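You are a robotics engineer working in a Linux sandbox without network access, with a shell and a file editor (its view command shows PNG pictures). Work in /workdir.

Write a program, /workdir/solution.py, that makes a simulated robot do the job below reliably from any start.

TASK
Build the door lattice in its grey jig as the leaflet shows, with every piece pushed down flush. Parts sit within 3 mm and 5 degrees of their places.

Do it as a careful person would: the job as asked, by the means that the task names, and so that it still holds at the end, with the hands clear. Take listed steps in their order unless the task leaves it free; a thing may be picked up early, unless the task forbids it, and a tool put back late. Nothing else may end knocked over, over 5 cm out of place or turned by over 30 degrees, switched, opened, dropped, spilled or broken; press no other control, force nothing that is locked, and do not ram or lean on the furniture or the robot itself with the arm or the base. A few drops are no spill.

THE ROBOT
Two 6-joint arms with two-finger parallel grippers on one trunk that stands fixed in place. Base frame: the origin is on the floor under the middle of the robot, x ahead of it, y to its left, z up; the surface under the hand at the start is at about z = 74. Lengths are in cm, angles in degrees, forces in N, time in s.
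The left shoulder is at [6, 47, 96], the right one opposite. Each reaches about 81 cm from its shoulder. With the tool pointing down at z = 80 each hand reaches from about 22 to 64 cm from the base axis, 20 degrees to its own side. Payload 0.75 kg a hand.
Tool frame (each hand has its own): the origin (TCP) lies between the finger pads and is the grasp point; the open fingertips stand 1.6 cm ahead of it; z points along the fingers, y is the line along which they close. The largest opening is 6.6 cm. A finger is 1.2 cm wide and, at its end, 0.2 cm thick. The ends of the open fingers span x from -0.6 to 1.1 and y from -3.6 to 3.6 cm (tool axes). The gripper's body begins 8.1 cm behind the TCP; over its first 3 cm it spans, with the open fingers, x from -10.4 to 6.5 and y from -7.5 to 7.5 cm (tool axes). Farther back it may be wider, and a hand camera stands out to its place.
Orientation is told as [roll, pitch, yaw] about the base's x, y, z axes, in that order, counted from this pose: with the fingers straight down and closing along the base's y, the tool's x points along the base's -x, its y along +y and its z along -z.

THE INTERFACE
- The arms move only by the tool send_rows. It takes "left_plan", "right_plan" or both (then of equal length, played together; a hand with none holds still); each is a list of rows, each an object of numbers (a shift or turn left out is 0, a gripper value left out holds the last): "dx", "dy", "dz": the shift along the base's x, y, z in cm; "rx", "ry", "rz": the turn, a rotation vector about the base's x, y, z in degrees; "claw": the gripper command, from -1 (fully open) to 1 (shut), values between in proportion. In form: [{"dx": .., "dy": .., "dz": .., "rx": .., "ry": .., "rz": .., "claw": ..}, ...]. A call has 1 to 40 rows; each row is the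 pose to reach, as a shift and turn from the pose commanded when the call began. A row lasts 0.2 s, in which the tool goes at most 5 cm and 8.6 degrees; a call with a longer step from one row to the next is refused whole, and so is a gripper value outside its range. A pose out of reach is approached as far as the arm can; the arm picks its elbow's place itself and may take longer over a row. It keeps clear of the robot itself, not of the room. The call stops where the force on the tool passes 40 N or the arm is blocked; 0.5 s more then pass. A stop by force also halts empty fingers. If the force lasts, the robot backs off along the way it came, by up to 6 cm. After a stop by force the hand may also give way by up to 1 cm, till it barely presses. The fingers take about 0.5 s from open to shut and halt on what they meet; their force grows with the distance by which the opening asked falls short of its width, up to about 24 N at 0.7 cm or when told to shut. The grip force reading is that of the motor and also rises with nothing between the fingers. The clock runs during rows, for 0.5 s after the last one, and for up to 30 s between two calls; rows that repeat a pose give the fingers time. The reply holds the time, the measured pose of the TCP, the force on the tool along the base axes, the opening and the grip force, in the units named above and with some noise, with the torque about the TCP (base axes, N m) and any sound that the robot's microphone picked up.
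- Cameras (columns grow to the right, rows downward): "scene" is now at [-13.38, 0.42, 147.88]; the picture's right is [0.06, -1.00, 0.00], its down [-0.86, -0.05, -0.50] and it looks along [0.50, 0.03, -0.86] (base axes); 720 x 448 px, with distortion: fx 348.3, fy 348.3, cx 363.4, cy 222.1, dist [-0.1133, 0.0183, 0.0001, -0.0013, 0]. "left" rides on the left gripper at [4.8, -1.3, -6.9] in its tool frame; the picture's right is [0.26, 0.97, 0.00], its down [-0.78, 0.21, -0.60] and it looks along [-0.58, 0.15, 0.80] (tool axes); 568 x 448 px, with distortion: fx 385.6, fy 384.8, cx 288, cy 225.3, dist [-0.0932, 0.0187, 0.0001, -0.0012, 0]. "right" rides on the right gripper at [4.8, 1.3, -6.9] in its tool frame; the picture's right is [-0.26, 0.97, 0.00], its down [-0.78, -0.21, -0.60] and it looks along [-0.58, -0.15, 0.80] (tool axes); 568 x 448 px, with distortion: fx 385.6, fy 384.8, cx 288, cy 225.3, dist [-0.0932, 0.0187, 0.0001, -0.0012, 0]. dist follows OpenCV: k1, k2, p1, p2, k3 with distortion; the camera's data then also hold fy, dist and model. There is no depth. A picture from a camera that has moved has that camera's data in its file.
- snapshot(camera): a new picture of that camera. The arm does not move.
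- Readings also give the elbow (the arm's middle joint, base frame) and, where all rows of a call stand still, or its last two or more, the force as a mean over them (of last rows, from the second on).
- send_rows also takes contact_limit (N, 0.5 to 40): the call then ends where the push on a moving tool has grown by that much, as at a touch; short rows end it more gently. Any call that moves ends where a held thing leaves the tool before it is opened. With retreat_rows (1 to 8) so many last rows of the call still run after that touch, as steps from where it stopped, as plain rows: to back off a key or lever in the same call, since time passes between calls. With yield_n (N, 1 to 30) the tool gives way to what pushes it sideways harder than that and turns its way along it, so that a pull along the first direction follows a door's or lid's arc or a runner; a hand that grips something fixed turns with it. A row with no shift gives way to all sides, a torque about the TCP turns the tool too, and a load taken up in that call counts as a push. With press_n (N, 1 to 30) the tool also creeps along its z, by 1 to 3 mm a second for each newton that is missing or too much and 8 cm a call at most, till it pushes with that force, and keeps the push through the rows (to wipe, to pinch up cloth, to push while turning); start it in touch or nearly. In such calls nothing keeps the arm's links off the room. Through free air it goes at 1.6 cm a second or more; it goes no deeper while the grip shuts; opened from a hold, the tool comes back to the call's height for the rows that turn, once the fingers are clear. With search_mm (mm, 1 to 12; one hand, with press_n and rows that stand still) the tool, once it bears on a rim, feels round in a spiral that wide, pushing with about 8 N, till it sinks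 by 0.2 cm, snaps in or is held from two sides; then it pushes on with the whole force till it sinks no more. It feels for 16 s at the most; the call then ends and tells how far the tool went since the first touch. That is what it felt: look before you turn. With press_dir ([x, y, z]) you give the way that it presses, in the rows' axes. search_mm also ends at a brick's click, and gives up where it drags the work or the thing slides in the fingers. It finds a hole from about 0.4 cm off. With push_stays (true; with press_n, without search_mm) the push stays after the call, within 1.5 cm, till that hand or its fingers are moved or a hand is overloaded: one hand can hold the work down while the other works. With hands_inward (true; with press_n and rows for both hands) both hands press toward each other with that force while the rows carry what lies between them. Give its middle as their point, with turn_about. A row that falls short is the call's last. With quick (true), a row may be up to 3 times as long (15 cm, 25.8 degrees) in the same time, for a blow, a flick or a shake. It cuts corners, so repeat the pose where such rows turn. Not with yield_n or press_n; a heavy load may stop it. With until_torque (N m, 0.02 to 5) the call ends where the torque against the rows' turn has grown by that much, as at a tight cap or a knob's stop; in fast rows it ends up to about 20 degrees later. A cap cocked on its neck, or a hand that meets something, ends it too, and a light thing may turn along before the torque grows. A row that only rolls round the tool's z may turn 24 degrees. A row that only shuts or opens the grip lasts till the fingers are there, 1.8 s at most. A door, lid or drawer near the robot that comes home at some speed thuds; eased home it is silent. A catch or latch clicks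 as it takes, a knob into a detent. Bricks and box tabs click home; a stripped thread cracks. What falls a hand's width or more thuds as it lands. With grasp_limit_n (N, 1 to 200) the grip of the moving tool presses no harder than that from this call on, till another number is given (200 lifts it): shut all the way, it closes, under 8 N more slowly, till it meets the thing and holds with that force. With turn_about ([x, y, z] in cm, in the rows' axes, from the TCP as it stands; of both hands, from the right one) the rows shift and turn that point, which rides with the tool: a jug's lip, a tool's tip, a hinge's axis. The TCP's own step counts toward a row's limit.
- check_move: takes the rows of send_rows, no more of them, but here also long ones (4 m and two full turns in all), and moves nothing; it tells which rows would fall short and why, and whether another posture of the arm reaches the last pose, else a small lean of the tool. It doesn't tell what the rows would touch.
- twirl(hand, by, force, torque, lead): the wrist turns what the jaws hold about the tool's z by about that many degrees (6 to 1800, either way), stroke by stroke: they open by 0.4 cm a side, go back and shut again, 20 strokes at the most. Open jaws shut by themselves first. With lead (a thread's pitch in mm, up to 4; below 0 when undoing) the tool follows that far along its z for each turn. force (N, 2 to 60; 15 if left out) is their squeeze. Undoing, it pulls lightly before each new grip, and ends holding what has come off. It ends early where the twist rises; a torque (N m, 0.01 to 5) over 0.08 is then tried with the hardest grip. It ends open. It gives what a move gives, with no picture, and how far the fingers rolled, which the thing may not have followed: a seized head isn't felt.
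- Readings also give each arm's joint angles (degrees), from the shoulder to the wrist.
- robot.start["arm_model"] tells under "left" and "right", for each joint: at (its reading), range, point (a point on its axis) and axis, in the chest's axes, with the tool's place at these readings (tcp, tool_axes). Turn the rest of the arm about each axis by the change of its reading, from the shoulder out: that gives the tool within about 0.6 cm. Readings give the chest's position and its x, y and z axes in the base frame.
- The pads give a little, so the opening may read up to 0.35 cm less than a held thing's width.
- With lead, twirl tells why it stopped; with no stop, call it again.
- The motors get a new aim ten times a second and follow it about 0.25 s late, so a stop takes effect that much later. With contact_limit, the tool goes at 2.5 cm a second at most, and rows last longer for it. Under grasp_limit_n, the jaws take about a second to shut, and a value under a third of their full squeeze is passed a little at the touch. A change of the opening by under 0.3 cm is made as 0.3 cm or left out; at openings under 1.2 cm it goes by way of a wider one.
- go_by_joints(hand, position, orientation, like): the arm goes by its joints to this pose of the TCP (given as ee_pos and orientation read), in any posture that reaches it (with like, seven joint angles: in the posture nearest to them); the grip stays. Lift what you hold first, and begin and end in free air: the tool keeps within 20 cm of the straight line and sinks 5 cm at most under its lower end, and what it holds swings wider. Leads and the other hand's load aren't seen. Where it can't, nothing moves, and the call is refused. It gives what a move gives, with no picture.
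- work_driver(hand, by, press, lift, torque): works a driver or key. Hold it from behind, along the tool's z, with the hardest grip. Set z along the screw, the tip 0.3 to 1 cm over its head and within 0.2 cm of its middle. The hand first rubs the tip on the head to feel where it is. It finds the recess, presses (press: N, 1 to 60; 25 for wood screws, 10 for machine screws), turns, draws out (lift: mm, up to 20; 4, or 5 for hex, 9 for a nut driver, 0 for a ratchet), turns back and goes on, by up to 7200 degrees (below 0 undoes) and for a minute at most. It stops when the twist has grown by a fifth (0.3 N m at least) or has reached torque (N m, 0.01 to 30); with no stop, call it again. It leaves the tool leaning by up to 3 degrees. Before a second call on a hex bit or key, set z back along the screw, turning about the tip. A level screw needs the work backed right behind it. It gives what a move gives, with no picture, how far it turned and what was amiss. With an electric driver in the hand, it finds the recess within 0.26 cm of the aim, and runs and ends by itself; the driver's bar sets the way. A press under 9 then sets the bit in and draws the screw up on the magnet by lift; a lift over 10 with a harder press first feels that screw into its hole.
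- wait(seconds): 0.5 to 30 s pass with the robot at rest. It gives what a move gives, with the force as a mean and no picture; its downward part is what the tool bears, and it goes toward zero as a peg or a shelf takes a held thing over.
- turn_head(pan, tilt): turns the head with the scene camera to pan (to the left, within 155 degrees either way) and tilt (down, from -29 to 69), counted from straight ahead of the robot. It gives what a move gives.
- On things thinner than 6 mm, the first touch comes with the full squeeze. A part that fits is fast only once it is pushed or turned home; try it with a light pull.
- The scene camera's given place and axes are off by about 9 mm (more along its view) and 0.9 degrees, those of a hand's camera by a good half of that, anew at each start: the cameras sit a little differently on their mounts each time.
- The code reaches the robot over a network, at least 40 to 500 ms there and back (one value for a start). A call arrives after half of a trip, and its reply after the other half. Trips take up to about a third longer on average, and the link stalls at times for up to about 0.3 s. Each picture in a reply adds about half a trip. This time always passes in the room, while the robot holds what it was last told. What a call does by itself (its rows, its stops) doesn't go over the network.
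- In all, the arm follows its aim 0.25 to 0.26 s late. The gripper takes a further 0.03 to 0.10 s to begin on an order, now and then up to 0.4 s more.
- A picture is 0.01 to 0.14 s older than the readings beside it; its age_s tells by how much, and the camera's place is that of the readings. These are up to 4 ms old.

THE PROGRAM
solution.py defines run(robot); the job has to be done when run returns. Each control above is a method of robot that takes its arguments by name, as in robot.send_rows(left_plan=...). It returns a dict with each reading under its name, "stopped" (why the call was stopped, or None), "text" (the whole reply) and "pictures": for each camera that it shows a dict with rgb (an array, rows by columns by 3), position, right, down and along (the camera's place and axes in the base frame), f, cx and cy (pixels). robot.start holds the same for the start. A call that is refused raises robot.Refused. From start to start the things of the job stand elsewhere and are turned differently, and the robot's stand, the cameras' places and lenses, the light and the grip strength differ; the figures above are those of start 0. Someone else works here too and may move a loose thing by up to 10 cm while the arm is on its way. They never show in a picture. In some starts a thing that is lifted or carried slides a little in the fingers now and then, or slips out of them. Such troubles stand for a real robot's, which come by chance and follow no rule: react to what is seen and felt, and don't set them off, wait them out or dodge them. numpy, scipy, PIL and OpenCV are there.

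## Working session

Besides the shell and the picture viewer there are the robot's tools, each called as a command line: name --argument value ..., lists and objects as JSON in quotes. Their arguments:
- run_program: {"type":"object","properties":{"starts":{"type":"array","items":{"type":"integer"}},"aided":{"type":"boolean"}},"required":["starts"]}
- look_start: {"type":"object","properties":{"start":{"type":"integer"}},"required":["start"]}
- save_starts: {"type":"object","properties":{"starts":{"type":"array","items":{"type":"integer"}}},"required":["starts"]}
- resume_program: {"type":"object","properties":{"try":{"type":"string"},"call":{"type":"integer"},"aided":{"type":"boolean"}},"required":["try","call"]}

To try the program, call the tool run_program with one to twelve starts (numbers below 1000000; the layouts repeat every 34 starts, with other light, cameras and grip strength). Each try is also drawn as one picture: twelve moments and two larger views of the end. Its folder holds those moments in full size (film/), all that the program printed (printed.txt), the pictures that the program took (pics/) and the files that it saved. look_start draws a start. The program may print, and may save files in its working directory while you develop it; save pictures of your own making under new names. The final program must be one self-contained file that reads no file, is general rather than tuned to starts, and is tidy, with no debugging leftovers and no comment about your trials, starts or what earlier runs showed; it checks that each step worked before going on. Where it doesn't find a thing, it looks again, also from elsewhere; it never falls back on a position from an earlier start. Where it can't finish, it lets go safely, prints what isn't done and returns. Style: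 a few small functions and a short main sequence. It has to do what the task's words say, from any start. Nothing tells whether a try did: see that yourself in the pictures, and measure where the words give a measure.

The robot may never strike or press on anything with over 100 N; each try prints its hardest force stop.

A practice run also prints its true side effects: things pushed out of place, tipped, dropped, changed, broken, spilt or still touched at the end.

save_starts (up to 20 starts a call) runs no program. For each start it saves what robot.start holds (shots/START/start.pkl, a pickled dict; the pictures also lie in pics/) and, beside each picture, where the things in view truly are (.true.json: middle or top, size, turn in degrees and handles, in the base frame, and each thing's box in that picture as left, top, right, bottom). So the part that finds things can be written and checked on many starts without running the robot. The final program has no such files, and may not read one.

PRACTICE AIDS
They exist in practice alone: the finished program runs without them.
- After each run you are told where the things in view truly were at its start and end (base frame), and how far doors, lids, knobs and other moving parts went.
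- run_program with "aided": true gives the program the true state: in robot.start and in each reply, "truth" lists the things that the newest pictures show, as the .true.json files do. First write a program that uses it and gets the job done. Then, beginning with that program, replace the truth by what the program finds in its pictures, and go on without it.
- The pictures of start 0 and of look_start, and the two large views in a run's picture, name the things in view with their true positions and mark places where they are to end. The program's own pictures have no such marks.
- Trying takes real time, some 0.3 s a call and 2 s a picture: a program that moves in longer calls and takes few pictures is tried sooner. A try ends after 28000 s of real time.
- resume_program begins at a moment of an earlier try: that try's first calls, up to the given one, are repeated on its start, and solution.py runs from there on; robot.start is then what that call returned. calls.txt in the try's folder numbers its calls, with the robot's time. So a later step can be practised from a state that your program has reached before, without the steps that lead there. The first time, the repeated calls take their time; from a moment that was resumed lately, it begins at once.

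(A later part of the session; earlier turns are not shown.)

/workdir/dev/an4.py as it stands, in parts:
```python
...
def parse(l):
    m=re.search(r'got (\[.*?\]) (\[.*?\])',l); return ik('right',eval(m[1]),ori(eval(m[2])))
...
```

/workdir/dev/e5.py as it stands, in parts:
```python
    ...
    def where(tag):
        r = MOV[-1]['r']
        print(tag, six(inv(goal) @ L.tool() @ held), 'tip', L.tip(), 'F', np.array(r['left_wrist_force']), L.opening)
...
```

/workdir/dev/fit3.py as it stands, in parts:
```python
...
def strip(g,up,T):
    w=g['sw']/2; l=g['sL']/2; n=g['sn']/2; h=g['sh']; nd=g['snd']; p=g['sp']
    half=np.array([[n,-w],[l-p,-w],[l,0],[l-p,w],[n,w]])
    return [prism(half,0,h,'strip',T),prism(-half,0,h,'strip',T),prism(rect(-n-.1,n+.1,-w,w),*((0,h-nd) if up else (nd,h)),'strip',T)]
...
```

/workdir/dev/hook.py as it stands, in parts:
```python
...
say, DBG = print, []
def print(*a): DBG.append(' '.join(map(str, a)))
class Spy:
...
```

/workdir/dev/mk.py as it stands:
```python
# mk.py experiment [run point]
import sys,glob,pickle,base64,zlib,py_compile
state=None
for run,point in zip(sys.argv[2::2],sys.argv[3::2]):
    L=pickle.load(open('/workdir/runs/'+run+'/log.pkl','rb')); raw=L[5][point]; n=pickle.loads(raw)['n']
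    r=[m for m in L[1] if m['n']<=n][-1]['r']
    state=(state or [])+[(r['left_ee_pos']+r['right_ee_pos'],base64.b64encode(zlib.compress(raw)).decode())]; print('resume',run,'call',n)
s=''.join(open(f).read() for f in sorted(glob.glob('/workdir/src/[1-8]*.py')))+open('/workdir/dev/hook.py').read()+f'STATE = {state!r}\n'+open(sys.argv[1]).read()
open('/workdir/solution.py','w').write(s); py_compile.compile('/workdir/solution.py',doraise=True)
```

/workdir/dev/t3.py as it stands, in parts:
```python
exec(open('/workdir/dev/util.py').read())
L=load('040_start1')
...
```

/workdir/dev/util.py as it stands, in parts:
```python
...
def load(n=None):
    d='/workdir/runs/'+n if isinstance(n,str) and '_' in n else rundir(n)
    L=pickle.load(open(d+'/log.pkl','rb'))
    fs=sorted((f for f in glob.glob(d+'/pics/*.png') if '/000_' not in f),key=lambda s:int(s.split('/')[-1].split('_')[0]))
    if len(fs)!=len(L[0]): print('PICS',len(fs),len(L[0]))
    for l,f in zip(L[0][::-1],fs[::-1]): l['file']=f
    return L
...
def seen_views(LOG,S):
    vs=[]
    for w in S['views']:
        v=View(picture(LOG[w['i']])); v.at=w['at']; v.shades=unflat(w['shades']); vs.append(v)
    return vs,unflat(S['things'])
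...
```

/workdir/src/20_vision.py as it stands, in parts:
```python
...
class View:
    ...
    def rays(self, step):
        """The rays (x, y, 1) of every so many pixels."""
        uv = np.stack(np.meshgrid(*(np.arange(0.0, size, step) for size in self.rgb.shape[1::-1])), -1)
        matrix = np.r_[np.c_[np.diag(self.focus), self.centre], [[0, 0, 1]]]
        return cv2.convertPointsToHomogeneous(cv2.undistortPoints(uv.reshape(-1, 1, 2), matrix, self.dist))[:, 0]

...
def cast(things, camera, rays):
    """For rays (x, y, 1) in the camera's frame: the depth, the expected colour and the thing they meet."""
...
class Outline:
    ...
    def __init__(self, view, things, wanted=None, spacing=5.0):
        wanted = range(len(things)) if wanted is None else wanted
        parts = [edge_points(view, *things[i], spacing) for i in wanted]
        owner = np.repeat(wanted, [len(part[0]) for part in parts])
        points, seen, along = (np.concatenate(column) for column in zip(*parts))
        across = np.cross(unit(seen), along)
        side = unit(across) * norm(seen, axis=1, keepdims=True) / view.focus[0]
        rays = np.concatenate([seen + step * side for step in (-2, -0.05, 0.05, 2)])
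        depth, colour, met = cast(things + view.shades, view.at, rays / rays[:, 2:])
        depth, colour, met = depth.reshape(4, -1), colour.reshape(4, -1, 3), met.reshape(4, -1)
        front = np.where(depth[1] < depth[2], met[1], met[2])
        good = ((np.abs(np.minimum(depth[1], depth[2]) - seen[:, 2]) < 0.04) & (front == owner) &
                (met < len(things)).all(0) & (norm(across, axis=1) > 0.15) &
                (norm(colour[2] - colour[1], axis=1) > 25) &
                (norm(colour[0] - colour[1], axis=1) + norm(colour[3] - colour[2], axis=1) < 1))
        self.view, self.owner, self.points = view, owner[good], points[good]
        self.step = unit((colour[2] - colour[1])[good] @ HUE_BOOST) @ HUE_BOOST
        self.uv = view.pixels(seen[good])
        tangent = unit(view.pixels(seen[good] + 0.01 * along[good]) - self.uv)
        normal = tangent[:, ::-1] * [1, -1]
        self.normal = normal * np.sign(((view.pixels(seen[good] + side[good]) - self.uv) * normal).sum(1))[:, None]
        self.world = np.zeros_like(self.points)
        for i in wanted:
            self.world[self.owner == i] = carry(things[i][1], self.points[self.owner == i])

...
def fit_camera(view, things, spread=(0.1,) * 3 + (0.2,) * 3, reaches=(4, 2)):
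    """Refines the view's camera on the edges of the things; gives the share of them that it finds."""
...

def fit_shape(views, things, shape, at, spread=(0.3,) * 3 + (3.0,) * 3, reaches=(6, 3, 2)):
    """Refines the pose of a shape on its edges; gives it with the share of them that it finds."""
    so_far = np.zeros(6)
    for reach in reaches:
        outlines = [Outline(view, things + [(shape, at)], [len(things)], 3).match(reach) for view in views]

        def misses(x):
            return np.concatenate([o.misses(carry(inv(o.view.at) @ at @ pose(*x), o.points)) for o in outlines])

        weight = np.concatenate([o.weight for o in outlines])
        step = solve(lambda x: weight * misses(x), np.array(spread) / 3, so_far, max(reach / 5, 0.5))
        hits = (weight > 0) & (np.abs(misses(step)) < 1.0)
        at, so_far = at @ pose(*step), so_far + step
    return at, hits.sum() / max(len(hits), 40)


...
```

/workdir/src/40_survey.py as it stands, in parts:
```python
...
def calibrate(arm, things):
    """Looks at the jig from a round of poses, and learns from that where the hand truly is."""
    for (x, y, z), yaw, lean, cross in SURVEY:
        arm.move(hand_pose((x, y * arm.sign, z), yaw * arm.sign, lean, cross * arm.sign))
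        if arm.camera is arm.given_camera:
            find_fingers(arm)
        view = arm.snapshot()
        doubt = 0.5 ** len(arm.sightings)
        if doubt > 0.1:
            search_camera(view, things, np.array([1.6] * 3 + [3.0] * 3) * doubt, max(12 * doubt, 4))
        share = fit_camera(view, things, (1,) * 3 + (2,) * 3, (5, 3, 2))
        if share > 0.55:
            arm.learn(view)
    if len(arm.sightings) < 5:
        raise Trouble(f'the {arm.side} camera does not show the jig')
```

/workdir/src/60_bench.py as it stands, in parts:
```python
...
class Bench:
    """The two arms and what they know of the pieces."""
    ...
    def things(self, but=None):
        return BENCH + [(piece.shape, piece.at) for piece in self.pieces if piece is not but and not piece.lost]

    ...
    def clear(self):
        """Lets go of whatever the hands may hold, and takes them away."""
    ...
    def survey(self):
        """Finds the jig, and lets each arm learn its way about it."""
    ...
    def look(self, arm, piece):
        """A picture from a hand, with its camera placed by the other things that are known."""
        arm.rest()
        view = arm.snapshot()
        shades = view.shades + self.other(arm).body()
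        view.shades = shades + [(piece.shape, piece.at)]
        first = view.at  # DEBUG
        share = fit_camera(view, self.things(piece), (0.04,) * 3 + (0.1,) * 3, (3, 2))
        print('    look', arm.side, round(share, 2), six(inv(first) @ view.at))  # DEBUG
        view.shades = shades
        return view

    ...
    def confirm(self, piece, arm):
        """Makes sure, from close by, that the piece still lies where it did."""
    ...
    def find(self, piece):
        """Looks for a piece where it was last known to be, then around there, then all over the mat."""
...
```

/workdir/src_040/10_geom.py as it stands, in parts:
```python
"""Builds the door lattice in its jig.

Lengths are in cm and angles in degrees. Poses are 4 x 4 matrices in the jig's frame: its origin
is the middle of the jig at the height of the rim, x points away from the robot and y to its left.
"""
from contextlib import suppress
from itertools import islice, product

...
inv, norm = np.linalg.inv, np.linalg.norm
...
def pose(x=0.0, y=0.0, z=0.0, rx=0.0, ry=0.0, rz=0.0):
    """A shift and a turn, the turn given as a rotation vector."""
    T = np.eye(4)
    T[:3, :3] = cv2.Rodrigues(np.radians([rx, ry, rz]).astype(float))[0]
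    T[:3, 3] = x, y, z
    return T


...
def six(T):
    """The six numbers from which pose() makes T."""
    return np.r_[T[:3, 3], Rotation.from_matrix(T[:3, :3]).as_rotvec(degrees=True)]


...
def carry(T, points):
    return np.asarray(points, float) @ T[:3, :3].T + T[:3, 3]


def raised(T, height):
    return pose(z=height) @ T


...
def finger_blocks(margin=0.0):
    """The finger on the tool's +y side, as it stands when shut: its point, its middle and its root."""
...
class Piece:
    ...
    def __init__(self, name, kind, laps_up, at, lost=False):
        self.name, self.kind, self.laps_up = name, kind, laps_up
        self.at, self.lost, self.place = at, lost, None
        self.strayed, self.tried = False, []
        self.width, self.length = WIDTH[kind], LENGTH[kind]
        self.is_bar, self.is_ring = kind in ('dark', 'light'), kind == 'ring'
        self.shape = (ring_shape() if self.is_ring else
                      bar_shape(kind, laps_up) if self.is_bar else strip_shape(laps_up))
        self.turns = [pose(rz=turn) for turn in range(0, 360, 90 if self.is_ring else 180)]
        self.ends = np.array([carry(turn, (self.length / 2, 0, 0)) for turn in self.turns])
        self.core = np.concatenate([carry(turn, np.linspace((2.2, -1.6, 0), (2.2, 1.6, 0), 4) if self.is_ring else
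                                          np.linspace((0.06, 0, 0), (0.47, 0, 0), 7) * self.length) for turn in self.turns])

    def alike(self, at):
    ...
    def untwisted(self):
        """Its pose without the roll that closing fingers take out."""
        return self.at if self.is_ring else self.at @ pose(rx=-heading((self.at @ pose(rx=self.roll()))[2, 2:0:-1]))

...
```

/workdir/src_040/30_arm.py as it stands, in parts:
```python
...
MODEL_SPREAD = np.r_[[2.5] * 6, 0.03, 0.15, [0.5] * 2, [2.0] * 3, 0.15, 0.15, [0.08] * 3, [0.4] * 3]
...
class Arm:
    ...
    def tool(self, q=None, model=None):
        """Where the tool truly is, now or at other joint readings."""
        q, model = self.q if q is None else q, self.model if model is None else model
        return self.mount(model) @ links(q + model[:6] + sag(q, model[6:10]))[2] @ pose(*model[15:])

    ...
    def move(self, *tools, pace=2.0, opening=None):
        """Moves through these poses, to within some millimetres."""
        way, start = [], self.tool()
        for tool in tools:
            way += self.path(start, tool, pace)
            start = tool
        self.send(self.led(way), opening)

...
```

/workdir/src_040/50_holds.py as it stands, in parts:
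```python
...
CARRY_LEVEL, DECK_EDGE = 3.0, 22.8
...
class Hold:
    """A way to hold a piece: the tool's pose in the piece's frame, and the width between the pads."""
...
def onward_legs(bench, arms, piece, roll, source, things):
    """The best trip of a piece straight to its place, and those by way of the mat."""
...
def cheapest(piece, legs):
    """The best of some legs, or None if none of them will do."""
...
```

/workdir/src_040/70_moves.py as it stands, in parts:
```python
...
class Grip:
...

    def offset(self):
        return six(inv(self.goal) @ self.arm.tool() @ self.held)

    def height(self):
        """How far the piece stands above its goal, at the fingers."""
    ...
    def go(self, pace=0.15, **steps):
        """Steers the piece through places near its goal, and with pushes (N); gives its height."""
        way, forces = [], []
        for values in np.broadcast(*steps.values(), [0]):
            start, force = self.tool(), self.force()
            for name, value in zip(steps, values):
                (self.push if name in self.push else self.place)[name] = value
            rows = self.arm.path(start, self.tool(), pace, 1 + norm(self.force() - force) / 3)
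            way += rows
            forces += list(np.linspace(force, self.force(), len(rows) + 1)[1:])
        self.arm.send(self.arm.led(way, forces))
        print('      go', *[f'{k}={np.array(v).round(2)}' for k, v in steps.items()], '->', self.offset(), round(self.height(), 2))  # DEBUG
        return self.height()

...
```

View /workdir/tmp/s.png

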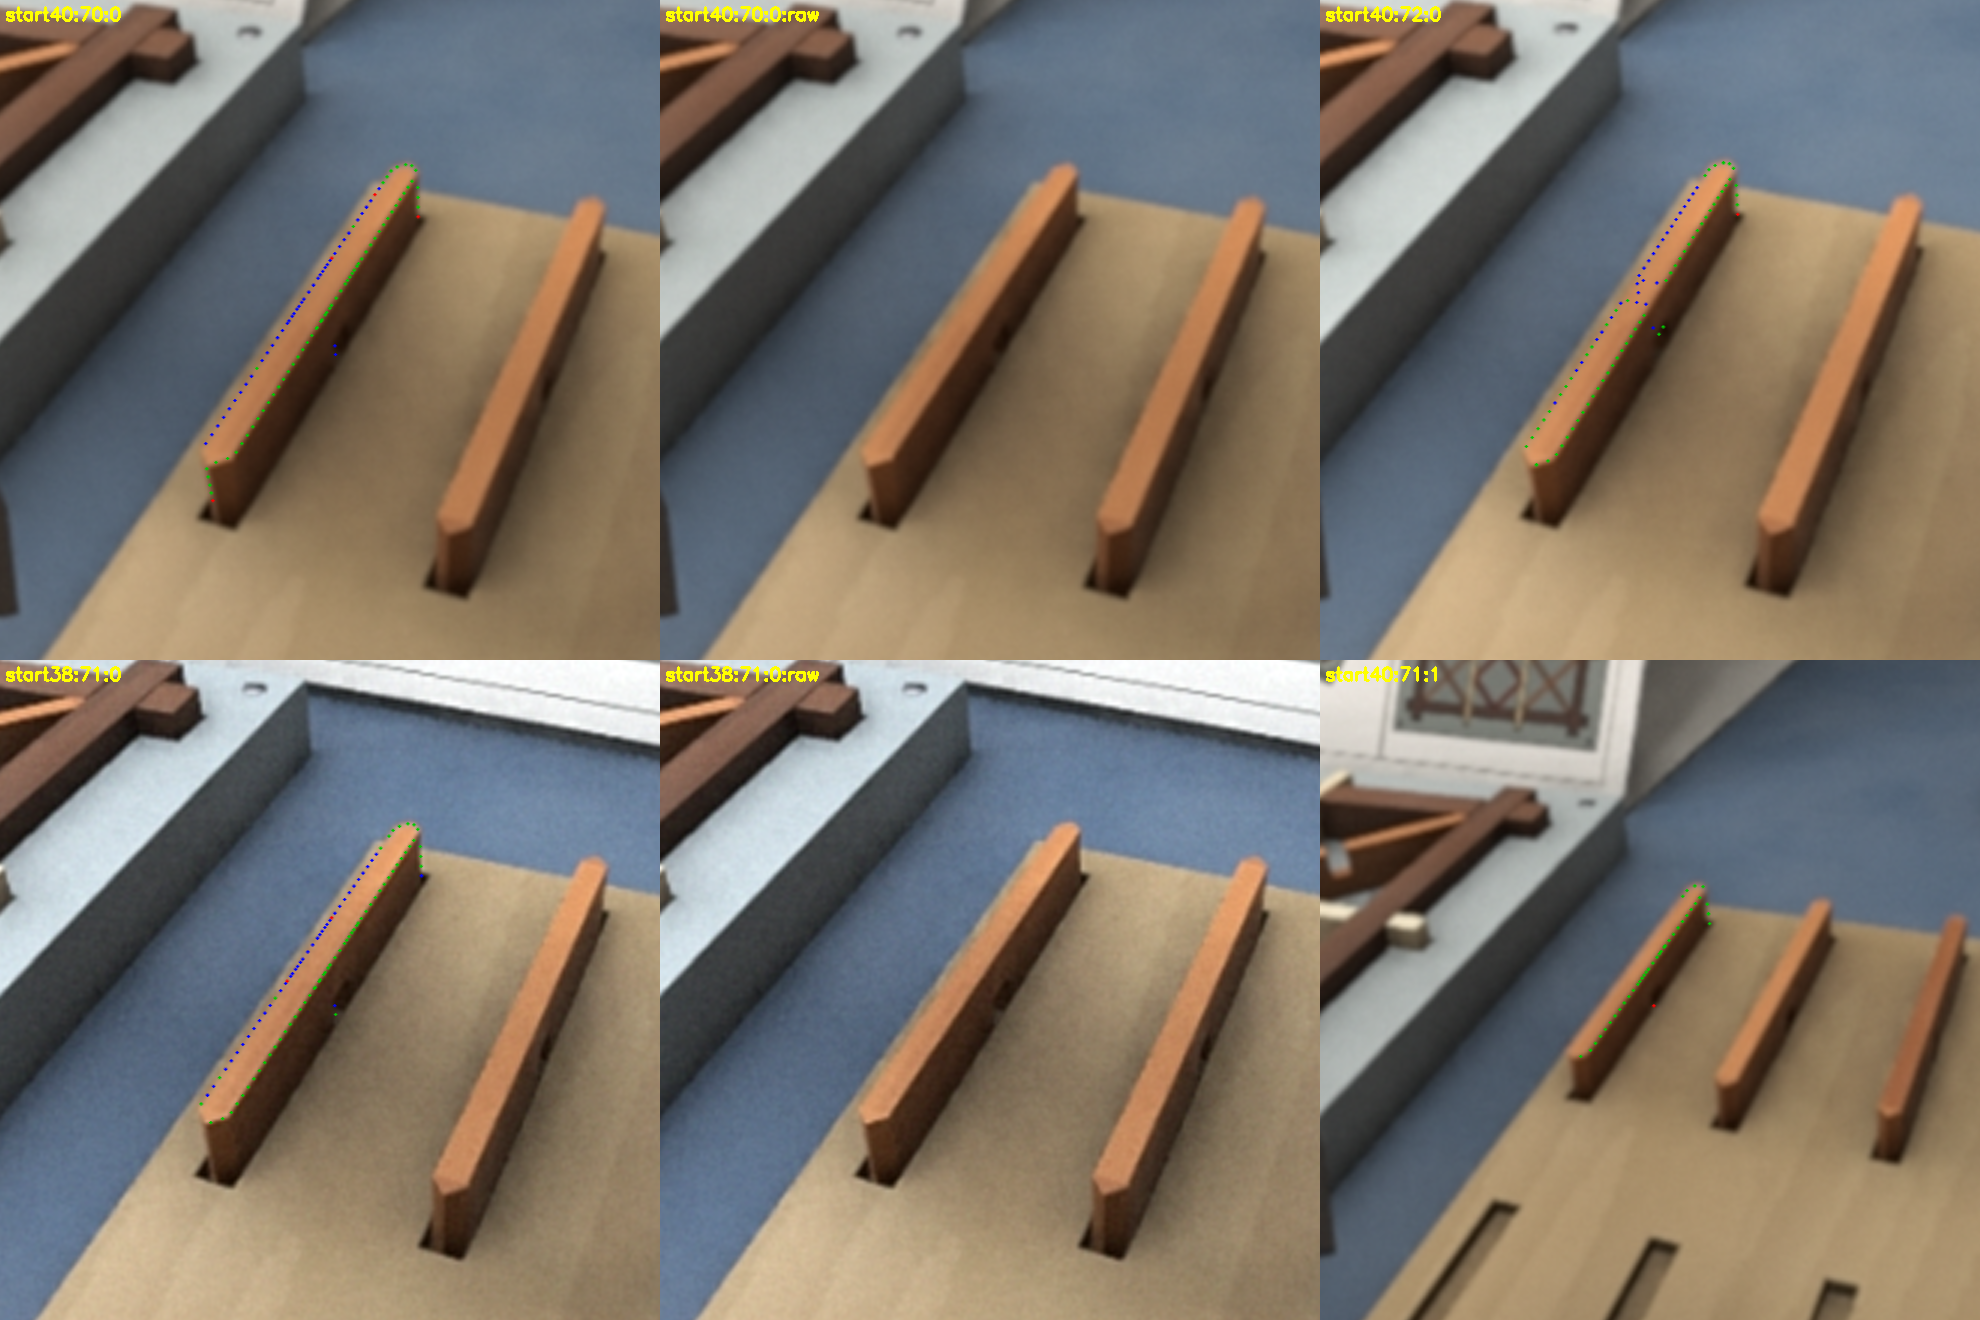

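```bash
cd /workdir && cat > dev/t4.py <<'EOF'
exec(open('/workdir/dev/util.py').read())
src=open('/workdir/src/20_vision.py').read()
def variant(far,k):
    s=src.replace("for step in (-2, -0.05, 0.05, 2)]",f"for step in (-2, -0.05, 0.05, 2, -{far}, {far})]").replace("reshape(4,","reshape(6,")
    s=s.replace("(met < len(things)).all(0) &",f"(met[:4] < len(things)).all(0) & (norm(colour[4:] - colour[1:3], axis=2) < {k} * norm(colour[2] - colour[1], axis=1)).all(0) &")
    g=dict(globals()); exec(s,g); return g
V=[globals(),variant(4,2),variant(5,2)]
import re,collections
out=collections.defaultdict(list)
for run in sys.argv[1:]:
    L=load(run); T=[l for l in open(f'/workdir/runs/{run}/dbg.txt') if l.startswith(('    measure','    sight','    thread'))]
    assert len(T)==len(L[4])
    for k,S in enumerate(L[4]):
        s5=S['name']=='strip 5' and len(S['views'])==1
        if not s5 and k%3: continue
        vs,th=seen_views(L[0],S); sh,at=th[-1]
        r=[g['fit_shape'](vs,th[:-1],sh,at,(.2,.2,.05,1,1,1),(2,2)) for g in V]
        if s5: print(run,k,[round(x[1],2) for x in r],'flipped',[round(g['fit_shape'](vs,th[:-1],sh,at@pose(rx=180),(.2,.2,.05,1,1,1),(2,2))[1],2) for g in V], round(at[2,2]))
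        else: out[T[k].split()[0],S['name'].split()[0],len(vs)].append([x[1] for x in r]+[norm((x[0]-r[0][0])[:3,3]) for x in r[1:]])
for k,v in out.items(): v=np.array(v); print(k,len(v),'mean',v.mean(0),'min',v.min(0)[:3],'maxshift',v.max(0)[3:])
EOF
time python3 dev/t4.py 041_start{38,40,51,52}
```

```text
041_start38 69 [np.float64(0.59), np.float64(0.94), np.float64(0.94)] flipped [np.float64(0.57), np.float64(0.85), np.float64(0.85)] 1
041_start38 71 [np.float64(0.59), np.float64(0.95), np.float64(0.95)] flipped [np.float64(0.55), np.float64(0.82), np.float64(0.82)] 1
041_start38 73 [np.float64(1.0), np.float64(1.0), np.float64(1.0)] flipped [np.float64(0.91), np.float64(0.91), np.float64(0.91)] 1
041_start40 70 [np.float64(0.57), np.float64(0.93), np.float64(0.93)] flipped [np.float64(0.61), np.float64(0.85), np.float64(0.85)] 1
041_start40 72 [np.float64(0.66), np.float64(0.84), np.float64(0.86)] flipped [np.float64(0.66), np.float64(0.94), np.float64(0.94)] -1
041_start40 73 [np.float64(0.67), np.float64(0.8), np.float64(0.84)] flipped [np.float64(0.68), np.float64(0.93), np.float64(0.92)] -1
041_start40 75 [np.float64(0.66), np.float64(0.84), np.float64(0.84)] flipped [np.float64(0.64), np.float64(0.93), np.float64(0.94)] -1
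041_start40 76 [np.float64(0.64), np.float64(0.84), np.float64(0.84)] flipped [np.float64(0.67), np.float64(0.94), np.float64(0.94)] -1
041_start40 78 [np.float64(0.75), np.float64(0.93), np.float64(0.95)] flipped [np.float64(0.73), np.float64(0.81), np.float64(0.81)] 1
041_start40 92 [np.float64(1.0), np.float64(1.0), np.float64(1.0)] flipped [np.float64(0.91), np.float64(0.91), np.float64(0.91)] 1
041_start51 71 [np.float64(0.73), np.float64(0.92), np.float64(0.92)] flipped [np.float64(0.7), np.float64(0.81), np.float64(0.81)] 1
041_start51 73 [np.float64(1.0), np.float64(1.0), np.float64(1.0)] flipped [np.float64(0.92), np.float64(0.92), np.float64(0.92)] 1
041_start52 73 [np.float64(0.7), np.float64(0.93), np.float64(0.93)] flipped [np.float64(0.68), np.float64(0.83), np.float64(0.83)] 1
041_start52 75 [np.float64(0.99), np.float64(0.99), np.float64(0.99)] flipped [np.float64(0.91), np.float64(0.91), np.float64(0.91)] 1
('measure', 'bar', 1) 18 mean [0.97 0.97 0.97 0.   0.  ] min [0.95 0.95 0.95] maxshift [0.01 0.01]
('sight', 'bar', 2) 11 mean [0.84 0.84 0.84 0.   0.01] min [0.67 0.66 0.64] maxshift [0.01 0.05]
('measure', 'bar', 2) 46 mean [0.97 0.97 0.97 0.   0.  ] min [0.85 0.85 0.85] maxshift [0.01 0.02]
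('sight', 'strip', 2) 32 mean [0.79 0.79 0.79 0.   0.  ] min [0.51 0.52 0.52] maxshift [0.01 0.01]
('measure', 'strip', 2) 36 mean [0.98 0.98 0.98 0.   0.  ] min [0.92 0.93 0.93] maxshift [0.02 0.02]
('thread', 'strip', 1) 1 mean [0.99 0.99 0.99 0.   0.  ] min [0.99 0.99 0.99] maxshift [0. 0.]
('measure', 'strip', 1) 10 mean [0.96 0.96 0.96 0.   0.  ] min [0.92 0.92 0.92] maxshift [0. 0.]
('measure', 'ring', 2) 21 mean [0.68 0.68 0.68 0.   0.  ] min [0. 0. 0.] maxshift [0.01 0.01]
('sight', 'ring', 2) 15 mean [0.91 0.91 0.91 0.   0.  ] min [0.79 0.8  0.79] maxshift [0. 0.]
('measure', 'ring', 1) 1 mean [1. 1. 1. 0. 0.] min [1. 1. 1.] maxshift [0. 0.]
real	0m35.549s
user	0m34.284s
sys	0m0.382s
```

```bash
cd /workdir && python3 - <<'EOF'
p='src/20_vision.py'; s=open(p).read()
old=s[s.index("        rays = np.concatenate([seen + step * side"):s.index("        self.view, self.owner, self.points = view")]
new="""        rays = np.concatenate([seen + step * side for step in (-2, -0.05, 0.05, 2, -4, 4)])
        depth, colour, met = cast(things + view.shades, view.at, rays / rays[:, 2:])
        depth, colour, met = depth.reshape(6, -1), colour.reshape(6, -1, 3), met.reshape(6, -1)
        front, size = np.where(depth[1] < depth[2], met[1], met[2]), norm(colour[2] - colour[1], axis=1)
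        shows = ((np.abs(np.minimum(depth[1], depth[2]) - seen[:, 2]) < 0.04) & (front == owner) &
                 (met[:4] < len(things)).all(0) & (norm(across, axis=1) > 0.15))
        stands_out = ((size > 25) & (norm(colour[[0, 3]] - colour[1:3], axis=2) < 1).all(0) &
                      (norm(colour[4:] - colour[1:3], axis=2) < 2 * size).all(0))
        good = shows & stands_out
"""
open(p,'w').write(s.replace(old,new))
EOF
for s in 38 50 53 52; do echo == $s; awk '/^bar 5 (left|right)/{on=1} /POINT bar 5 done/{on=0} on' runs/041_start$s/dbg.txt | grep -v "look\|settle\|#" | python3 -c "
import sys,re
out=[]
for l in sys.stdin:
    b=re.findall(r'\[([^\]]*)\]',l)
    if l.startswith('   push'): out.append('push '+l.split()[3]+' x='+b[0].split()[0]+' F'+l.split()[-1]+':')
    elif l.startswith('      press'): out[-1]+=' '+b[0].split()[2]
    elif l.startswith('    measure') and out: out[-1]+='  => '+re.sub(' +',' ',b[1])
    elif l.startswith('bar 5'): out.append(l.strip()[:60])
    elif l.startswith('      go'): out[-1]+=' '+l.split()[-1]
print('\n'.join(out))"; done
```

```text
== 38
bar 5 left (0, 5.2, 0.0, 180, 10) [ 0.  10.2 -0.1] 2.1  => -0.49 31.61 -1.01 0.12 0.04 0.01 1.62 1.51 1.48 1.39 1.38 1.38 1.39 1.39 1.38 1.34 1.39 1.34 1.35 1.33 1.33 1.31 1.31 1.51  =>  0.01 10.2 1.12 -0.77 -0.36 -0.06
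push left x=0. F26: 1.27 1.2 0.81 0.74 0.74  => -0.02 10.15 0.64 0.66 -0. -0.13
push left x=10.2 F28: 0.78 0.73 0.18 0.15 0.13  =>  0.05 10.17 0.66 2.17 1.06 -0.03
push left x=-10.2 F30: 0.78 0.53 0.23 0.2 0.2  =>  0.02 10.16 0.65 1.88 -0.73 -0.01
push left x=0. F32: 0.8 0.76 0.73 0.44 0.42  => -0.01 10.22 0.31 1.82 -1.4 0.02
push left x=3.3 F32: 0.58 0.55 0.52 0.2 0.18  => -0.01 10.23 0.15 1.93 1.14 -0.01
push left x=-3.3 F32: 0.37 0.3 0.21 0.19 0.18  => -0.03 10.22 0.07 2.44 -0.2 -0.07
push left x=3.3 F32: 0.23 0.14 0.11 0.12 0.11  => -0.03 10.21 0.03 2.34 0.46 -0.04
push left x=-3.3 F32: 0.19 0.12 0.12 0.11 0.09  => -0.02 10.21 -0.01 2.57 0.24 -0.04
== 50
bar 5 left (0, 0, 0, 180, 20) [ 0.  10.2 -0.1] 2.2  => -0.49 31.61 -1.01 0.05 0.01 0.  1.96 1.97 1.6 1.47 1.44 1.42 1.43 1.38 1.4 1.38 1.36 1.36 1.39 1.36 1.36 1.37 1.3 1.45 1.31 1.35  =>  0.04 10.26 1.11 -0.81 0.34 0.18
push left x=0. F26: 1.29 1.18 1.13 0.89 0.89  => -0. 10.3 0.78 -5.39 1.81 -0.13
push left x=-10.2 F28: 1.28 1.28 1.09 0.29 0.27  => -0.08 10.22 1.02 -4.11 -4.93 -0.29
push left x=10.2 F30: 1.63 0.73  =>  0.03 10.26 0.71 -4.75 0.48 0.21
push left x=0. F32: 0.88 0.87 0.82 0.82 0.79  =>  0.01 10.25 0.65 -3.87 0.11 0.19
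push left x=-3.3 F32: 0.81 0.8 0.71  =>  0.03 10.22 0.64 -4.07 -0.13 0.14
push left x=3.3 F32: 0.83 0.84 0.83 0.69 0.65  =>  0.02 10.22 0.58 -5.39 0.26 0.24
push left x=-3.3 F32: 0.77 0.75 0.7 0.65 0.33  => -0.01 10.22 0.37 -4.6 -2.07 -0.13
push left x=3.3 F32: 0.71 0.66 0.54 0.52 0.47  => -0.01 10.22 0.32 -4.86 -1.21 -0.08
push left x=10.2 F32: 0.73 0.7 0.7 0.29 0.12  => -0.01 10.21 0.45 -3.08 1.55 0.06
push left x=-10.2 F32: 0.61 0.13 0.09 0.09 0.1  => -0.01 10.21 0.31 -2.16 -1.16 -0.15
push left x=0. F32: 0.49 0.48 0.45 0.16 0.11  => -0.01 10.23 -0.01 -2.54 -0.1 -0.11
== 53
bar 5 left (0, 0, 0, 0, 20) [ 0.  10.2 -0.1] 2.1  => -0.49 31.6 -1.01 0.13 -0. -0.03 1.32 0.92 0.94 0.94  => -0.01 10.3 0.76 -1.38 -0.19 0.3 
push left x=0. F26: 0.9 0.84 0.81 0.79 0.67  => -0.03 10.19 0.56 4.25 0.01 -0.03
push left x=-10.2 F28: 0.68 0.53 0.44 0.2 0.19  =>  0.03 10.17 0.57 4.13 -0.62 0.02
push left x=10.2 F30: 0.75 0.65  =>  0.03 10.17 0.54 4.25 -0.04 0.01
push left x=0. F32: 0.72 0.7 0.69 0.45 0.43  => -0.02 10.21 0.32 4.2 -1.35 0.04
push left x=3.3 F32: 0.57 0.58 0.53 0.49 0.49  => -0.01 10.21 0.28 4.05 -1.16 0.01
push left x=3.3 F32: 0.51 0.49 0.48 0.49 0.48  => -0.02 10.21 0.28 4.11 -1.16 0.02
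push left x=3.3 F32: 0.51 0.5 0.47 0.47 0.47  => -0.02 10.21 0.28 3.95 -1.14 0.02
push left x=3.3 F32: 0.48 0.5 0.48 0.46 0.47  => -0.02 10.2 0.27 3.92 -1.13 0.02
push left x=10.2 F32: 0.67 0.68 0.68 0.61 0.15  => -0. 10.21 0.35 1.95 0.83 0.07
push left x=-10.2 F32: 0.24 0.11 0.08 0.09 0.08  =>  0.01 10.17 0.26 2.19 -0.97 -0.02
push left x=0. F32: 0.44 0.43 0.42 0.23 0.2  => -0.04 10.22 0.05 1.47 -0.41 0.12
push left x=3.3 F32: 0.22 0.19 0.13 0.09 0.09  => -0.03 10.23 -0.02 1.43 -0.02 0.06
== 52
bar 5 left (0, 0, 0, 180, 20) [ 0.  10.2 -0.1] 2.1  => -0.49 31.61 -1.01 0.14 -0.01 -0.  1.44 1.43 1.43 1.39 1.38 1.36 1.36 1.37 1.34 1.32 1.3 1.32 1.3 1.3 1.33 1.3 1.3 1.3 1.29  =>  0.07 10.22 1.18 0.15 -0.09 -0.32
push left x=0. F26: 1.27 1.27 1.23 1.09 1.08  => -0. 10.33 1.02 -3.32 -0.23 -0.26
bar 5 left (0, 1.5, 0.0, 180, 20) [ 0.  10.2 -0.1] 2.2  =>  0.02 10.31 1.02 -3.23 -0.17 -0.29 1.41 1.17 1.17 1.18 1.17 1.17 1.16 1.15 1.17 1.16 1.15 1.17 1.17 1.17 1.16 1.15 1.16 1.26  =>  0.01 10.27 1. 0.67 -0.23 -0.15
push left x=0. F26: 1.12 1.1 1.09 0.98 0.97  => -0.01 10.32 0.91 -1.36 -0.07 -0.14
push left x=10.2 F28: 1.05 1.02 0.77 0.72 0.72  =>  0.1 10.16 1.21 -0.46 6.51 0.3 
bar 5 left (0, 6.7, 0.0, 180, 10) [ 0.  10.2 -0.1] 2.5  =>  0.14 10.15 1.2 -0.37 6.52 0.33 1.46 1.36 1.27 1.23 1.19 1.17 1.19 1.17 1.17 1.17 1.17 1.17 1.15 1.15 1.15 1.14 1.14 1.12 1.31  => -0.02 10.28 0.85 1.37 0.71 -0.19
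push left x=0. F26: 0.97 0.81 0.72 0.07  => -0.03 10.25 -0.01 -2.13 -0.33 -0.06  => 10.2 0.01 -0.11 -0.65 -0.95 89.98  =>  3.31 0.01 -0.11 -0.71 -0.83 89.97  => -3.31 0.04 -0.12 0.01 -0.03 89.91  => -10.25 0.02 -0.1 1.23 1.33 89.98
```

```bash
cd /workdir && cat > dev/final.py <<'EOF'
# final.py [out] : the build without log lines, and a static check of it
import glob,ast,sys,builtins,re,symtable
s=''.join(l for f in sorted(glob.glob('/workdir/src/[1-8]*.py')) for l in open(f) if '# DEBUG' not in l)
out=sys.argv[1] if len(sys.argv)>1 else '/workdir/solution.py'
open(out,'w').write(s); tree=ast.parse(s)
top=symtable.symtable(s,'s','exec'); G={x.get_name() for x in top.get_symbols() if x.is_assigned() or x.is_imported()}
def walk(t):
    for x in t.get_symbols():
        if x.is_global() and x.is_referenced() and x.get_name() not in G and not hasattr(builtins,x.get_name()): print('UNDEFINED',t.get_name(),x.get_name())
    for c in t.get_children(): walk(c)
walk(top)
for f in ast.walk(tree):
    if isinstance(f,ast.FunctionDef):
        N=[n for n in ast.walk(f) if isinstance(n,ast.Name)]; loads={n.id for n in N if isinstance(n.ctx,ast.Load)}
        for v in {n.id for n in N if isinstance(n.ctx,ast.Store)}|{a.arg for a in f.args.args}:
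            if v not in loads and v not in '_ self': print('unused local',f.name,v)
loads={n.id for n in ast.walk(tree) if isinstance(n,ast.Name) and isinstance(n.ctx,ast.Load)}|{n.attr for n in ast.walk(tree) if isinstance(n,ast.Attribute) and isinstance(n.ctx,ast.Load)}
for v in G|{f.name for f in ast.walk(tree) if isinstance(f,ast.FunctionDef)}|{n.attr for n in ast.walk(tree) if isinstance(n,ast.Attribute) and isinstance(n.ctx,ast.Store)}:
    if v not in loads and v not in('run','__init__'): print('unused',v)
L=s.split('\n'); print(len(L),'lines; over 120:',[i+1 for i,l in enumerate(L) if len(l)>120])
print('long functions',[(f.name,f.end_lineno-f.lineno+1) for f in ast.walk(tree) if isinstance(f,ast.FunctionDef) and f.end_lineno-f.lineno>21])
EOF
python3 dev/final.py tmp/final.py; awk 'length>120{print FILENAME": "FNR": "$0}' tmp/final.py
```

```text
unused local look share
unused offset
1582 lines; over 120: [195, 438, 661, 700, 723, 851, 883, 894, 1153, 1197, 1437]
long functions [('cast', 24), ('carry_piece', 29), ('__init__', 25)]
tmp/final.py: 195:                                           np.linspace((0.06, 0, 0), (0.47, 0, 0), 7) * self.length) for turn in self.turns])
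tmp/final.py: 438:         steps = np.r_[elite, np.repeat(elite, 19, 0) + random.normal(size=(19 * len(elite), 6)) * spread * 0.3 * 0.62 ** k]
tmp/final.py: 661:         self.model = least_squares(residuals, self.model, loss='soft_l1', f_scale=2, x_scale=MODEL_SPREAD, max_nfev=12).x
tmp/final.py: 700:         self.order('go_by_joints', hand=self.side, position=goal[:3, 3].tolist(), orientation=angles.tolist(), like=self.posture)
tmp/final.py: 723:         """Joint readings along the straight way of the fingertips, at about pace cm a row; the wrist rolls the way it can."""
tmp/final.py: 851: FINGER_POINTS = np.linspace(*(np.r_[ring, (ring[::2] + ring[1::2]) / 2] for ring in finger_blocks()[0]), 6).reshape(-1, 3)
tmp/final.py: 883:                 yield Hold(0, ((start + end) / 2, way * ahead, 0.1), 90 * way, lean, end - start, 0.5 if strip else 0.7, 10)
tmp/final.py: 894:     """How far inside its range the arm is at a pose; less than nothing if its hand is too near the bench or the robot."""
tmp/final.py: 1153:         """Leads a finger into the lap, as the hand's camera shows it, on the slant of the finger's back; gives the grasp."""
tmp/final.py: 1197:         arm.move(raised(arm.tool(), max(CARRY_LEVEL + extra - (arm.tool() @ self.held)[2, 3], 0)), raised(above, extra), above)
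tmp/final.py: 1437:         for length, up, aside in product((max(out, 5), 4), np.linspace(0.1 - half, half - 0.15, 3), (0, 0.5, -0.5, 0.9, -0.9)):
```

```bash
cd /workdir && python3 - <<'EOF'
import glob
F={f:open(f).read() for f in glob.glob('src/[1-8]*.py')}
def rep(old,new):
    hit=[f for f in F if old in F[f]]
    assert len(hit)==1 and F[hit[0]].count(old)==1,(old,hit)
    F[hit[0]]=F[hit[0]].replace(old,new)
rep('''"""Builds the door lattice in its jig.

Lengths''','''"""Builds the door lattice in its jig.

The program fits the edges of the kit's known shapes to its pictures. From the jig, each arm first learns where
its hand truly is. Then each piece, in the leaflet's order, is looked at, carried, felt into its joints and pushed
down, till the pictures show it flush. A piece that has been moved or has fallen is sought and taken up again.

Lengths''')
rep('''        self.core = np.concatenate([carry(turn, np.linspace((2.2, -1.6, 0), (2.2, 1.6, 0), 4) if self.is_ring else
                                          np.linspace((0.06, 0, 0), (0.47, 0, 0), 7) * self.length) for turn in self.turns])
''','''        side = (np.linspace((2.2, -1.6, 0), (2.2, 1.6, 0), 4) if self.is_ring else
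                np.linspace((0.06, 0, 0), (0.47, 0, 0), 7) * self.length)
        self.core = np.concatenate([carry(turn, side) for turn in self.turns])
''')
rep('''        steps = np.r_[elite, np.repeat(elite, 19, 0) + random.normal(size=(19 * len(elite), 6)) * spread * 0.3 * 0.62 ** k]
''','''        offspring = np.repeat(elite, 19, 0)
        steps = np.r_[elite, offspring + random.normal(size=offspring.shape) * spread * 0.3 * 0.62 ** k]
''')
rep('''        self.model = least_squares(residuals, self.model, loss='soft_l1', f_scale=2, x_scale=MODEL_SPREAD, max_nfev=12).x
''','''        fit = least_squares(residuals, self.model, loss='soft_l1', f_scale=2, x_scale=MODEL_SPREAD, max_nfev=12)
        self.model = fit.x
''')
rep('''position=goal[:3, 3].tolist(), orientation=angles.tolist(), like=self.posture)''','''position=goal[:3, 3].tolist(), orientation=angles.tolist(),
                   like=self.posture)''')
rep('''"""Joint readings along the straight way of the fingertips, at about pace cm a row; the wrist rolls the way it can."""''',
    '''"""Joint readings along a straight way of the fingertips, at about pace cm a row; the wrist rolls as it can."""''')
rep('''FINGER_POINTS = np.linspace(*(np.r_[ring, (ring[::2] + ring[1::2]) / 2] for ring in finger_blocks()[0]), 6).reshape(-1, 3)
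''','''FINGER_RIMS = [np.r_[ring, (ring[::2] + ring[1::2]) / 2] for ring in finger_blocks()[0]]
FINGER_POINTS = np.linspace(*FINGER_RIMS, 6).reshape(-1, 3)
''')
rep('''                yield Hold(0, ((start + end) / 2, way * ahead, 0.1), 90 * way, lean, end - start, 0.5 if strip else 0.7, 10)
''','''                tip = (start + end) / 2, way * ahead, 0.1
                yield Hold(0, tip, 90 * way, lean, end - start, 0.5 if strip else 0.7, 10)
''')
rep('''"""How far inside its range the arm is at a pose; less than nothing if its hand is too near the bench or the robot."""''',
    '''"""How far inside its range the arm is at a pose; below zero if its hand is too near the bench or the robot."""''')
rep('''"""Leads a finger into the lap, as the hand's camera shows it, on the slant of the finger's back; gives the grasp."""''',
    '''"""Leads a finger into the lap, as the hand's camera shows it, on the slant of its back; gives the grasp."""''')
rep('''        arm.move(raised(arm.tool(), max(CARRY_LEVEL + extra - (arm.tool() @ self.held)[2, 3], 0)), raised(above, extra), above)
''','''        rise = max(CARRY_LEVEL + extra - (arm.tool() @ self.held)[2, 3], 0)
        arm.move(raised(arm.tool(), rise), raised(above, extra), above)
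''')
rep('''        for length, up, aside in product((max(out, 5), 4), np.linspace(0.1 - half, half - 0.15, 3), (0, 0.5, -0.5, 0.9, -0.9)):
''','''        ups, asides = np.linspace(0.1 - half, half - 0.15, 3), (0, 0.5, -0.5, 0.9, -0.9)
        for length, up, aside in product((max(out, 5), 4), ups, asides):
''')
rep('''        share = fit_camera(view, self.things(piece), (0.04,) * 3 + (0.1,) * 3, (3, 2))
        print('    look', arm.side, round(share, 2), six(inv(first) @ view.at))  # DEBUG
''','''        fit_camera(view, self.things(piece), (0.04,) * 3 + (0.1,) * 3, (3, 2))
        print('    look', arm.side, six(inv(first) @ view.at))  # DEBUG
''')
rep('''    def offset(self):
        return six(inv(self.goal) @ self.arm.tool() @ self.held)

''','')
rep("'->', self.offset(), round","'->', six(inv(self.goal) @ self.arm.tool() @ self.held), round")
rep('''        share = fit_camera(view, things, (1,) * 3 + (2,) * 3, (5, 3, 2))
        if share > 0.55:
''','''        share = fit_camera(view, things, (1,) * 3 + (2,) * 3, (5, 3, 2))
        print('  cal', arm.side, round(share, 2))  # DEBUG
        if share > 0.55:
''')
for f,s in F.items(): open(f,'w').write(s)
EOF
python3 dev/final.py tmp/final.py
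cat > dev/e16.py <<'EOF'
# survey and looks only, to try many lights and cameras
def main(robot):
    plain = fit_camera; shares = []
    def spy(*a, **k):
        s = plain(*a, **k); shares.append(round(float(s), 2)); return s
    globals()['fit_camera'] = spy
    b = Bench(robot); b.survey(); say('survey', *shares); globals()['fit_camera'] = plain
    out = []
    for i in (0, 1, 7, 8, 12):
        p = b.pieces[i]
        ok = b.confirm(p, b.arms[i >= 8]); out.append([l for l in DBG if l.startswith('    measure')][-1].split()[3] + ('' if ok else '!'))
    say('confirm', *out); out = []
    for p in b.pieces[16:]:
        n = Spy.n
        try:
            b.find(p); leg = cheapest(p, onward_legs(b, b.arms, p, 0, p.untwisted(), b.things(p))); ok = b.confirm(p, leg.arm)
            out.append(f'({p.at[0,3]:.1f},{p.at[1,3]:.1f}) c{leg.cost:.0f} ' + [l for l in DBG if l.startswith('    measure')][-1].split()[3] + f' n{Spy.n - n}')
        except Trouble as t: out.append(str(t))
    say('rings', *out); b.clear()
EOF
python3 dev/mk.py dev/e16.py
```

```text
1591 lines; over 120: []
long functions [('cast', 24), ('carry_piece', 29), ('__init__', 25)]
```

run_program --starts '[68,69,70,71,72,73,74,75,76,77]'

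```text
start 68: the program ran to its end; ended at 196 s after 139 calls; force stops 0; side effects: none; picture: runs/042_start68/film.png
truly, at the start (base frame, cm): 
truly, at the end (base frame, cm): 
survey 0.97 0.6 0.87 0.97 0.99 0.99 1.0 0.99 0.95 0.87 0.69 0.86 0.89 0.96 0.82 0.97 0.9 0.94 0.93
confirm 0.99 0.98 0.95 0.9 0.91
rings (3.9,-34.9) c5 0.92 n10 (-6.2,-36.9) c4 0.94 n20 (17.4,-34.4) c3 0.91 n20 (-20.6,-28.1) c2 0.91 n26

start 69: the program ran to its end; ended at 192 s after 137 calls; force stops 0; side effects: none; picture: runs/042_start69/film.png
truly, at the start (base frame, cm): 
truly, at the end (base frame, cm): 
survey 0.93 0.59 0.74 0.95 0.98 0.98 0.96 0.97 0.91 0.86 0.64 0.85 0.96 0.99 0.89 0.97 0.97 0.95 0.96
confirm 0.98 0.95 0.86 0.95 0.93
rings (-4.1,-36.5) c5 0.98 n14 (5.8,-35.2) c4 0.98 n20 (15.3,-35.1) c2 1.0 n20 (-17.7,-34.7) c2 1.0 n20

start 70: the program ran to its end; ended at 207 s after 149 calls; force stops 0; side effects: none; picture: runs/042_start70/film.png
truly, at the start (base frame, cm): 
truly, at the end (base frame, cm): 
survey 0.96 0.68 0.78 0.97 0.98 0.99 0.91 0.99 0.91 0.86 0.56 0.87 0.97 0.99 0.94 0.91 0.99 0.94 0.95
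confirm 0.99 0.98 0.93 0.94 0.92
rings (-2.6,-38.2) c5 0.95 n14 (5.8,-35.2) c5 0.99 n20 (14.7,-37.7) c2 0.98 n20 (-24.1,-25.8) c2 1.0 n32

start 71: the program ran to its end; ended at 206 s after 138 calls; force stops 0; side effects: none; picture: runs/042_start71/film.png
truly, at the start (base frame, cm): 
truly, at the end (base frame, cm): 
survey 0.97 0.61 0.86 0.95 0.98 0.98 0.85 0.97 0.89 0.93 0.65 0.81 0.97 0.99 0.9 0.91 0.98 0.93 0.91
confirm 0.97 0.95 0.9 0.92 0.94
rings (-2.2,-37.4) c5 0.96 n14 (5.8,-35.2) c4 0.97 n20 (-24.5,-27.0) c2 0.95 n20 (20.8,-35.7) c10 0.98 n21

start 72: the program ran to its end; ended at 241 s after 155 calls; force stops 0; side effects: none; picture: runs/042_start72/film.png
truly, at the start (base frame, cm): 
truly, at the end (base frame, cm): 
survey 0.97 0.57 0.9 0.96 0.96 0.98 0.86 0.95 0.91 0.85 0.59 0.9 0.96 0.98 0.93 0.85 0.99 0.93 0.91
confirm 0.99 0.98 0.94 0.94 0.92
rings (-11.1,-36.4) c5 1.0 n20 (5.0,-38.5) c4 1.0 n20 (18.9,-33.7) c3 1.0 n20 (-25.0,-25.0) c2 0.92 n32

start 73: the program ran to its end; ended at 178 s after 133 calls; force stops 0; side effects: none; picture: runs/042_start73/film.png
truly, at the start (base frame, cm): 
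truly, at the end (base frame, cm): 
survey 0.92 0.58 0.88 0.96 0.98 0.97 0.87 0.98 0.92 0.86 0.64 0.66 0.97 0.98 0.93 0.86 0.97 0.93 0.94
confirm 0.97 0.97 0.9 0.92 0.95
rings (0.2,-36.0) c4 0.98 n10 (-9.5,-38.3) c4 1.0 n20 (21.9,-36.4) c9 0.99 n20 (-20.5,-34.5) c2 0.99 n20

start 74: the program ran to its end; ended at 176 s after 133 calls; force stops 0; side effects: none; picture: runs/042_start74/film.png
truly, at the start (base frame, cm): 
truly, at the end (base frame, cm): 
survey 0.98 0.65 0.86 0.94 0.93 0.96 0.85 0.95 0.93 0.81 0.64 0.95 0.93 0.96 0.92 0.92 0.99 0.9 0.89
confirm 0.98 0.98 0.94 0.94 0.94
rings (-2.6,-35.2) c5 1.0 n10 (-12.7,-39.0) c5 0.95 n20 (5.8,-35.2) c1 0.98 n20 (19.6,-27.7) c7 1.0 n20

start 75: the program ran to its end; ended at 207 s after 137 calls; force stops 0; side effects: none; picture: runs/042_start75/film.png
truly, at the start (base frame, cm): 
truly, at the end (base frame, cm): 
survey 0.96 0.48 0.86 0.89 0.8 0.99 0.91 0.98 0.89 0.8 0.57 0.88 0.88 0.86 0.86 0.88 0.9 0.87 0.86
confirm 0.99 0.98 0.94 0.95 0.94
rings (-12.2,-39.0) c5 0.92 n20 (-2.6,-39.2) c4 0.89 n14 (5.8,-35.2) c1 0.97 n20 (17.4,-29.2) c7 1.0 n20

start 76: the program ran to its end; ended at 184 s after 143 calls; force stops 0; side effects: none; picture: runs/042_start76/film.png
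truly, at the start (base frame, cm): 
truly, at the end (base frame, cm): 
survey 0.96 0.55 0.9 0.95 0.97 0.98 0.92 0.96 0.91 0.88 0.63 0.73 0.97 0.97 0.94 0.9 0.98 0.95 0.92
confirm 0.96 0.98 0.93 0.95 0.94
rings (-15.4,-36.1) c5 0.99 n20 (-5.2,-39.4) c4 0.97 n20 (5.3,-40.2) c1 1.0 n20 (19.9,-30.9) c12 1.0 n20

start 77: the program ran to its end; ended at 224 s after 151 calls; force stops 0; side effects: none; picture: runs/042_start77/film.png
truly, at the start (base frame, cm): 
truly, at the end (base frame, cm): 
survey 0.96 0.45 0.56 0.96 0.97 0.98 0.99 0.84 0.97 0.93 0.84 0.52 0.88 0.96 0.99 0.95 0.85 0.99 0.95 0.94
confirm 0.99 0.98 0.92 0.95 0.94
rings (-7.6,-35.8) c5 1.0 n20 (4.4,-37.1) c4 1.0 n20 (16.9,-37.6) c3 0.97 n20 (-22.3,-25.8) c2 1.0 n26
```

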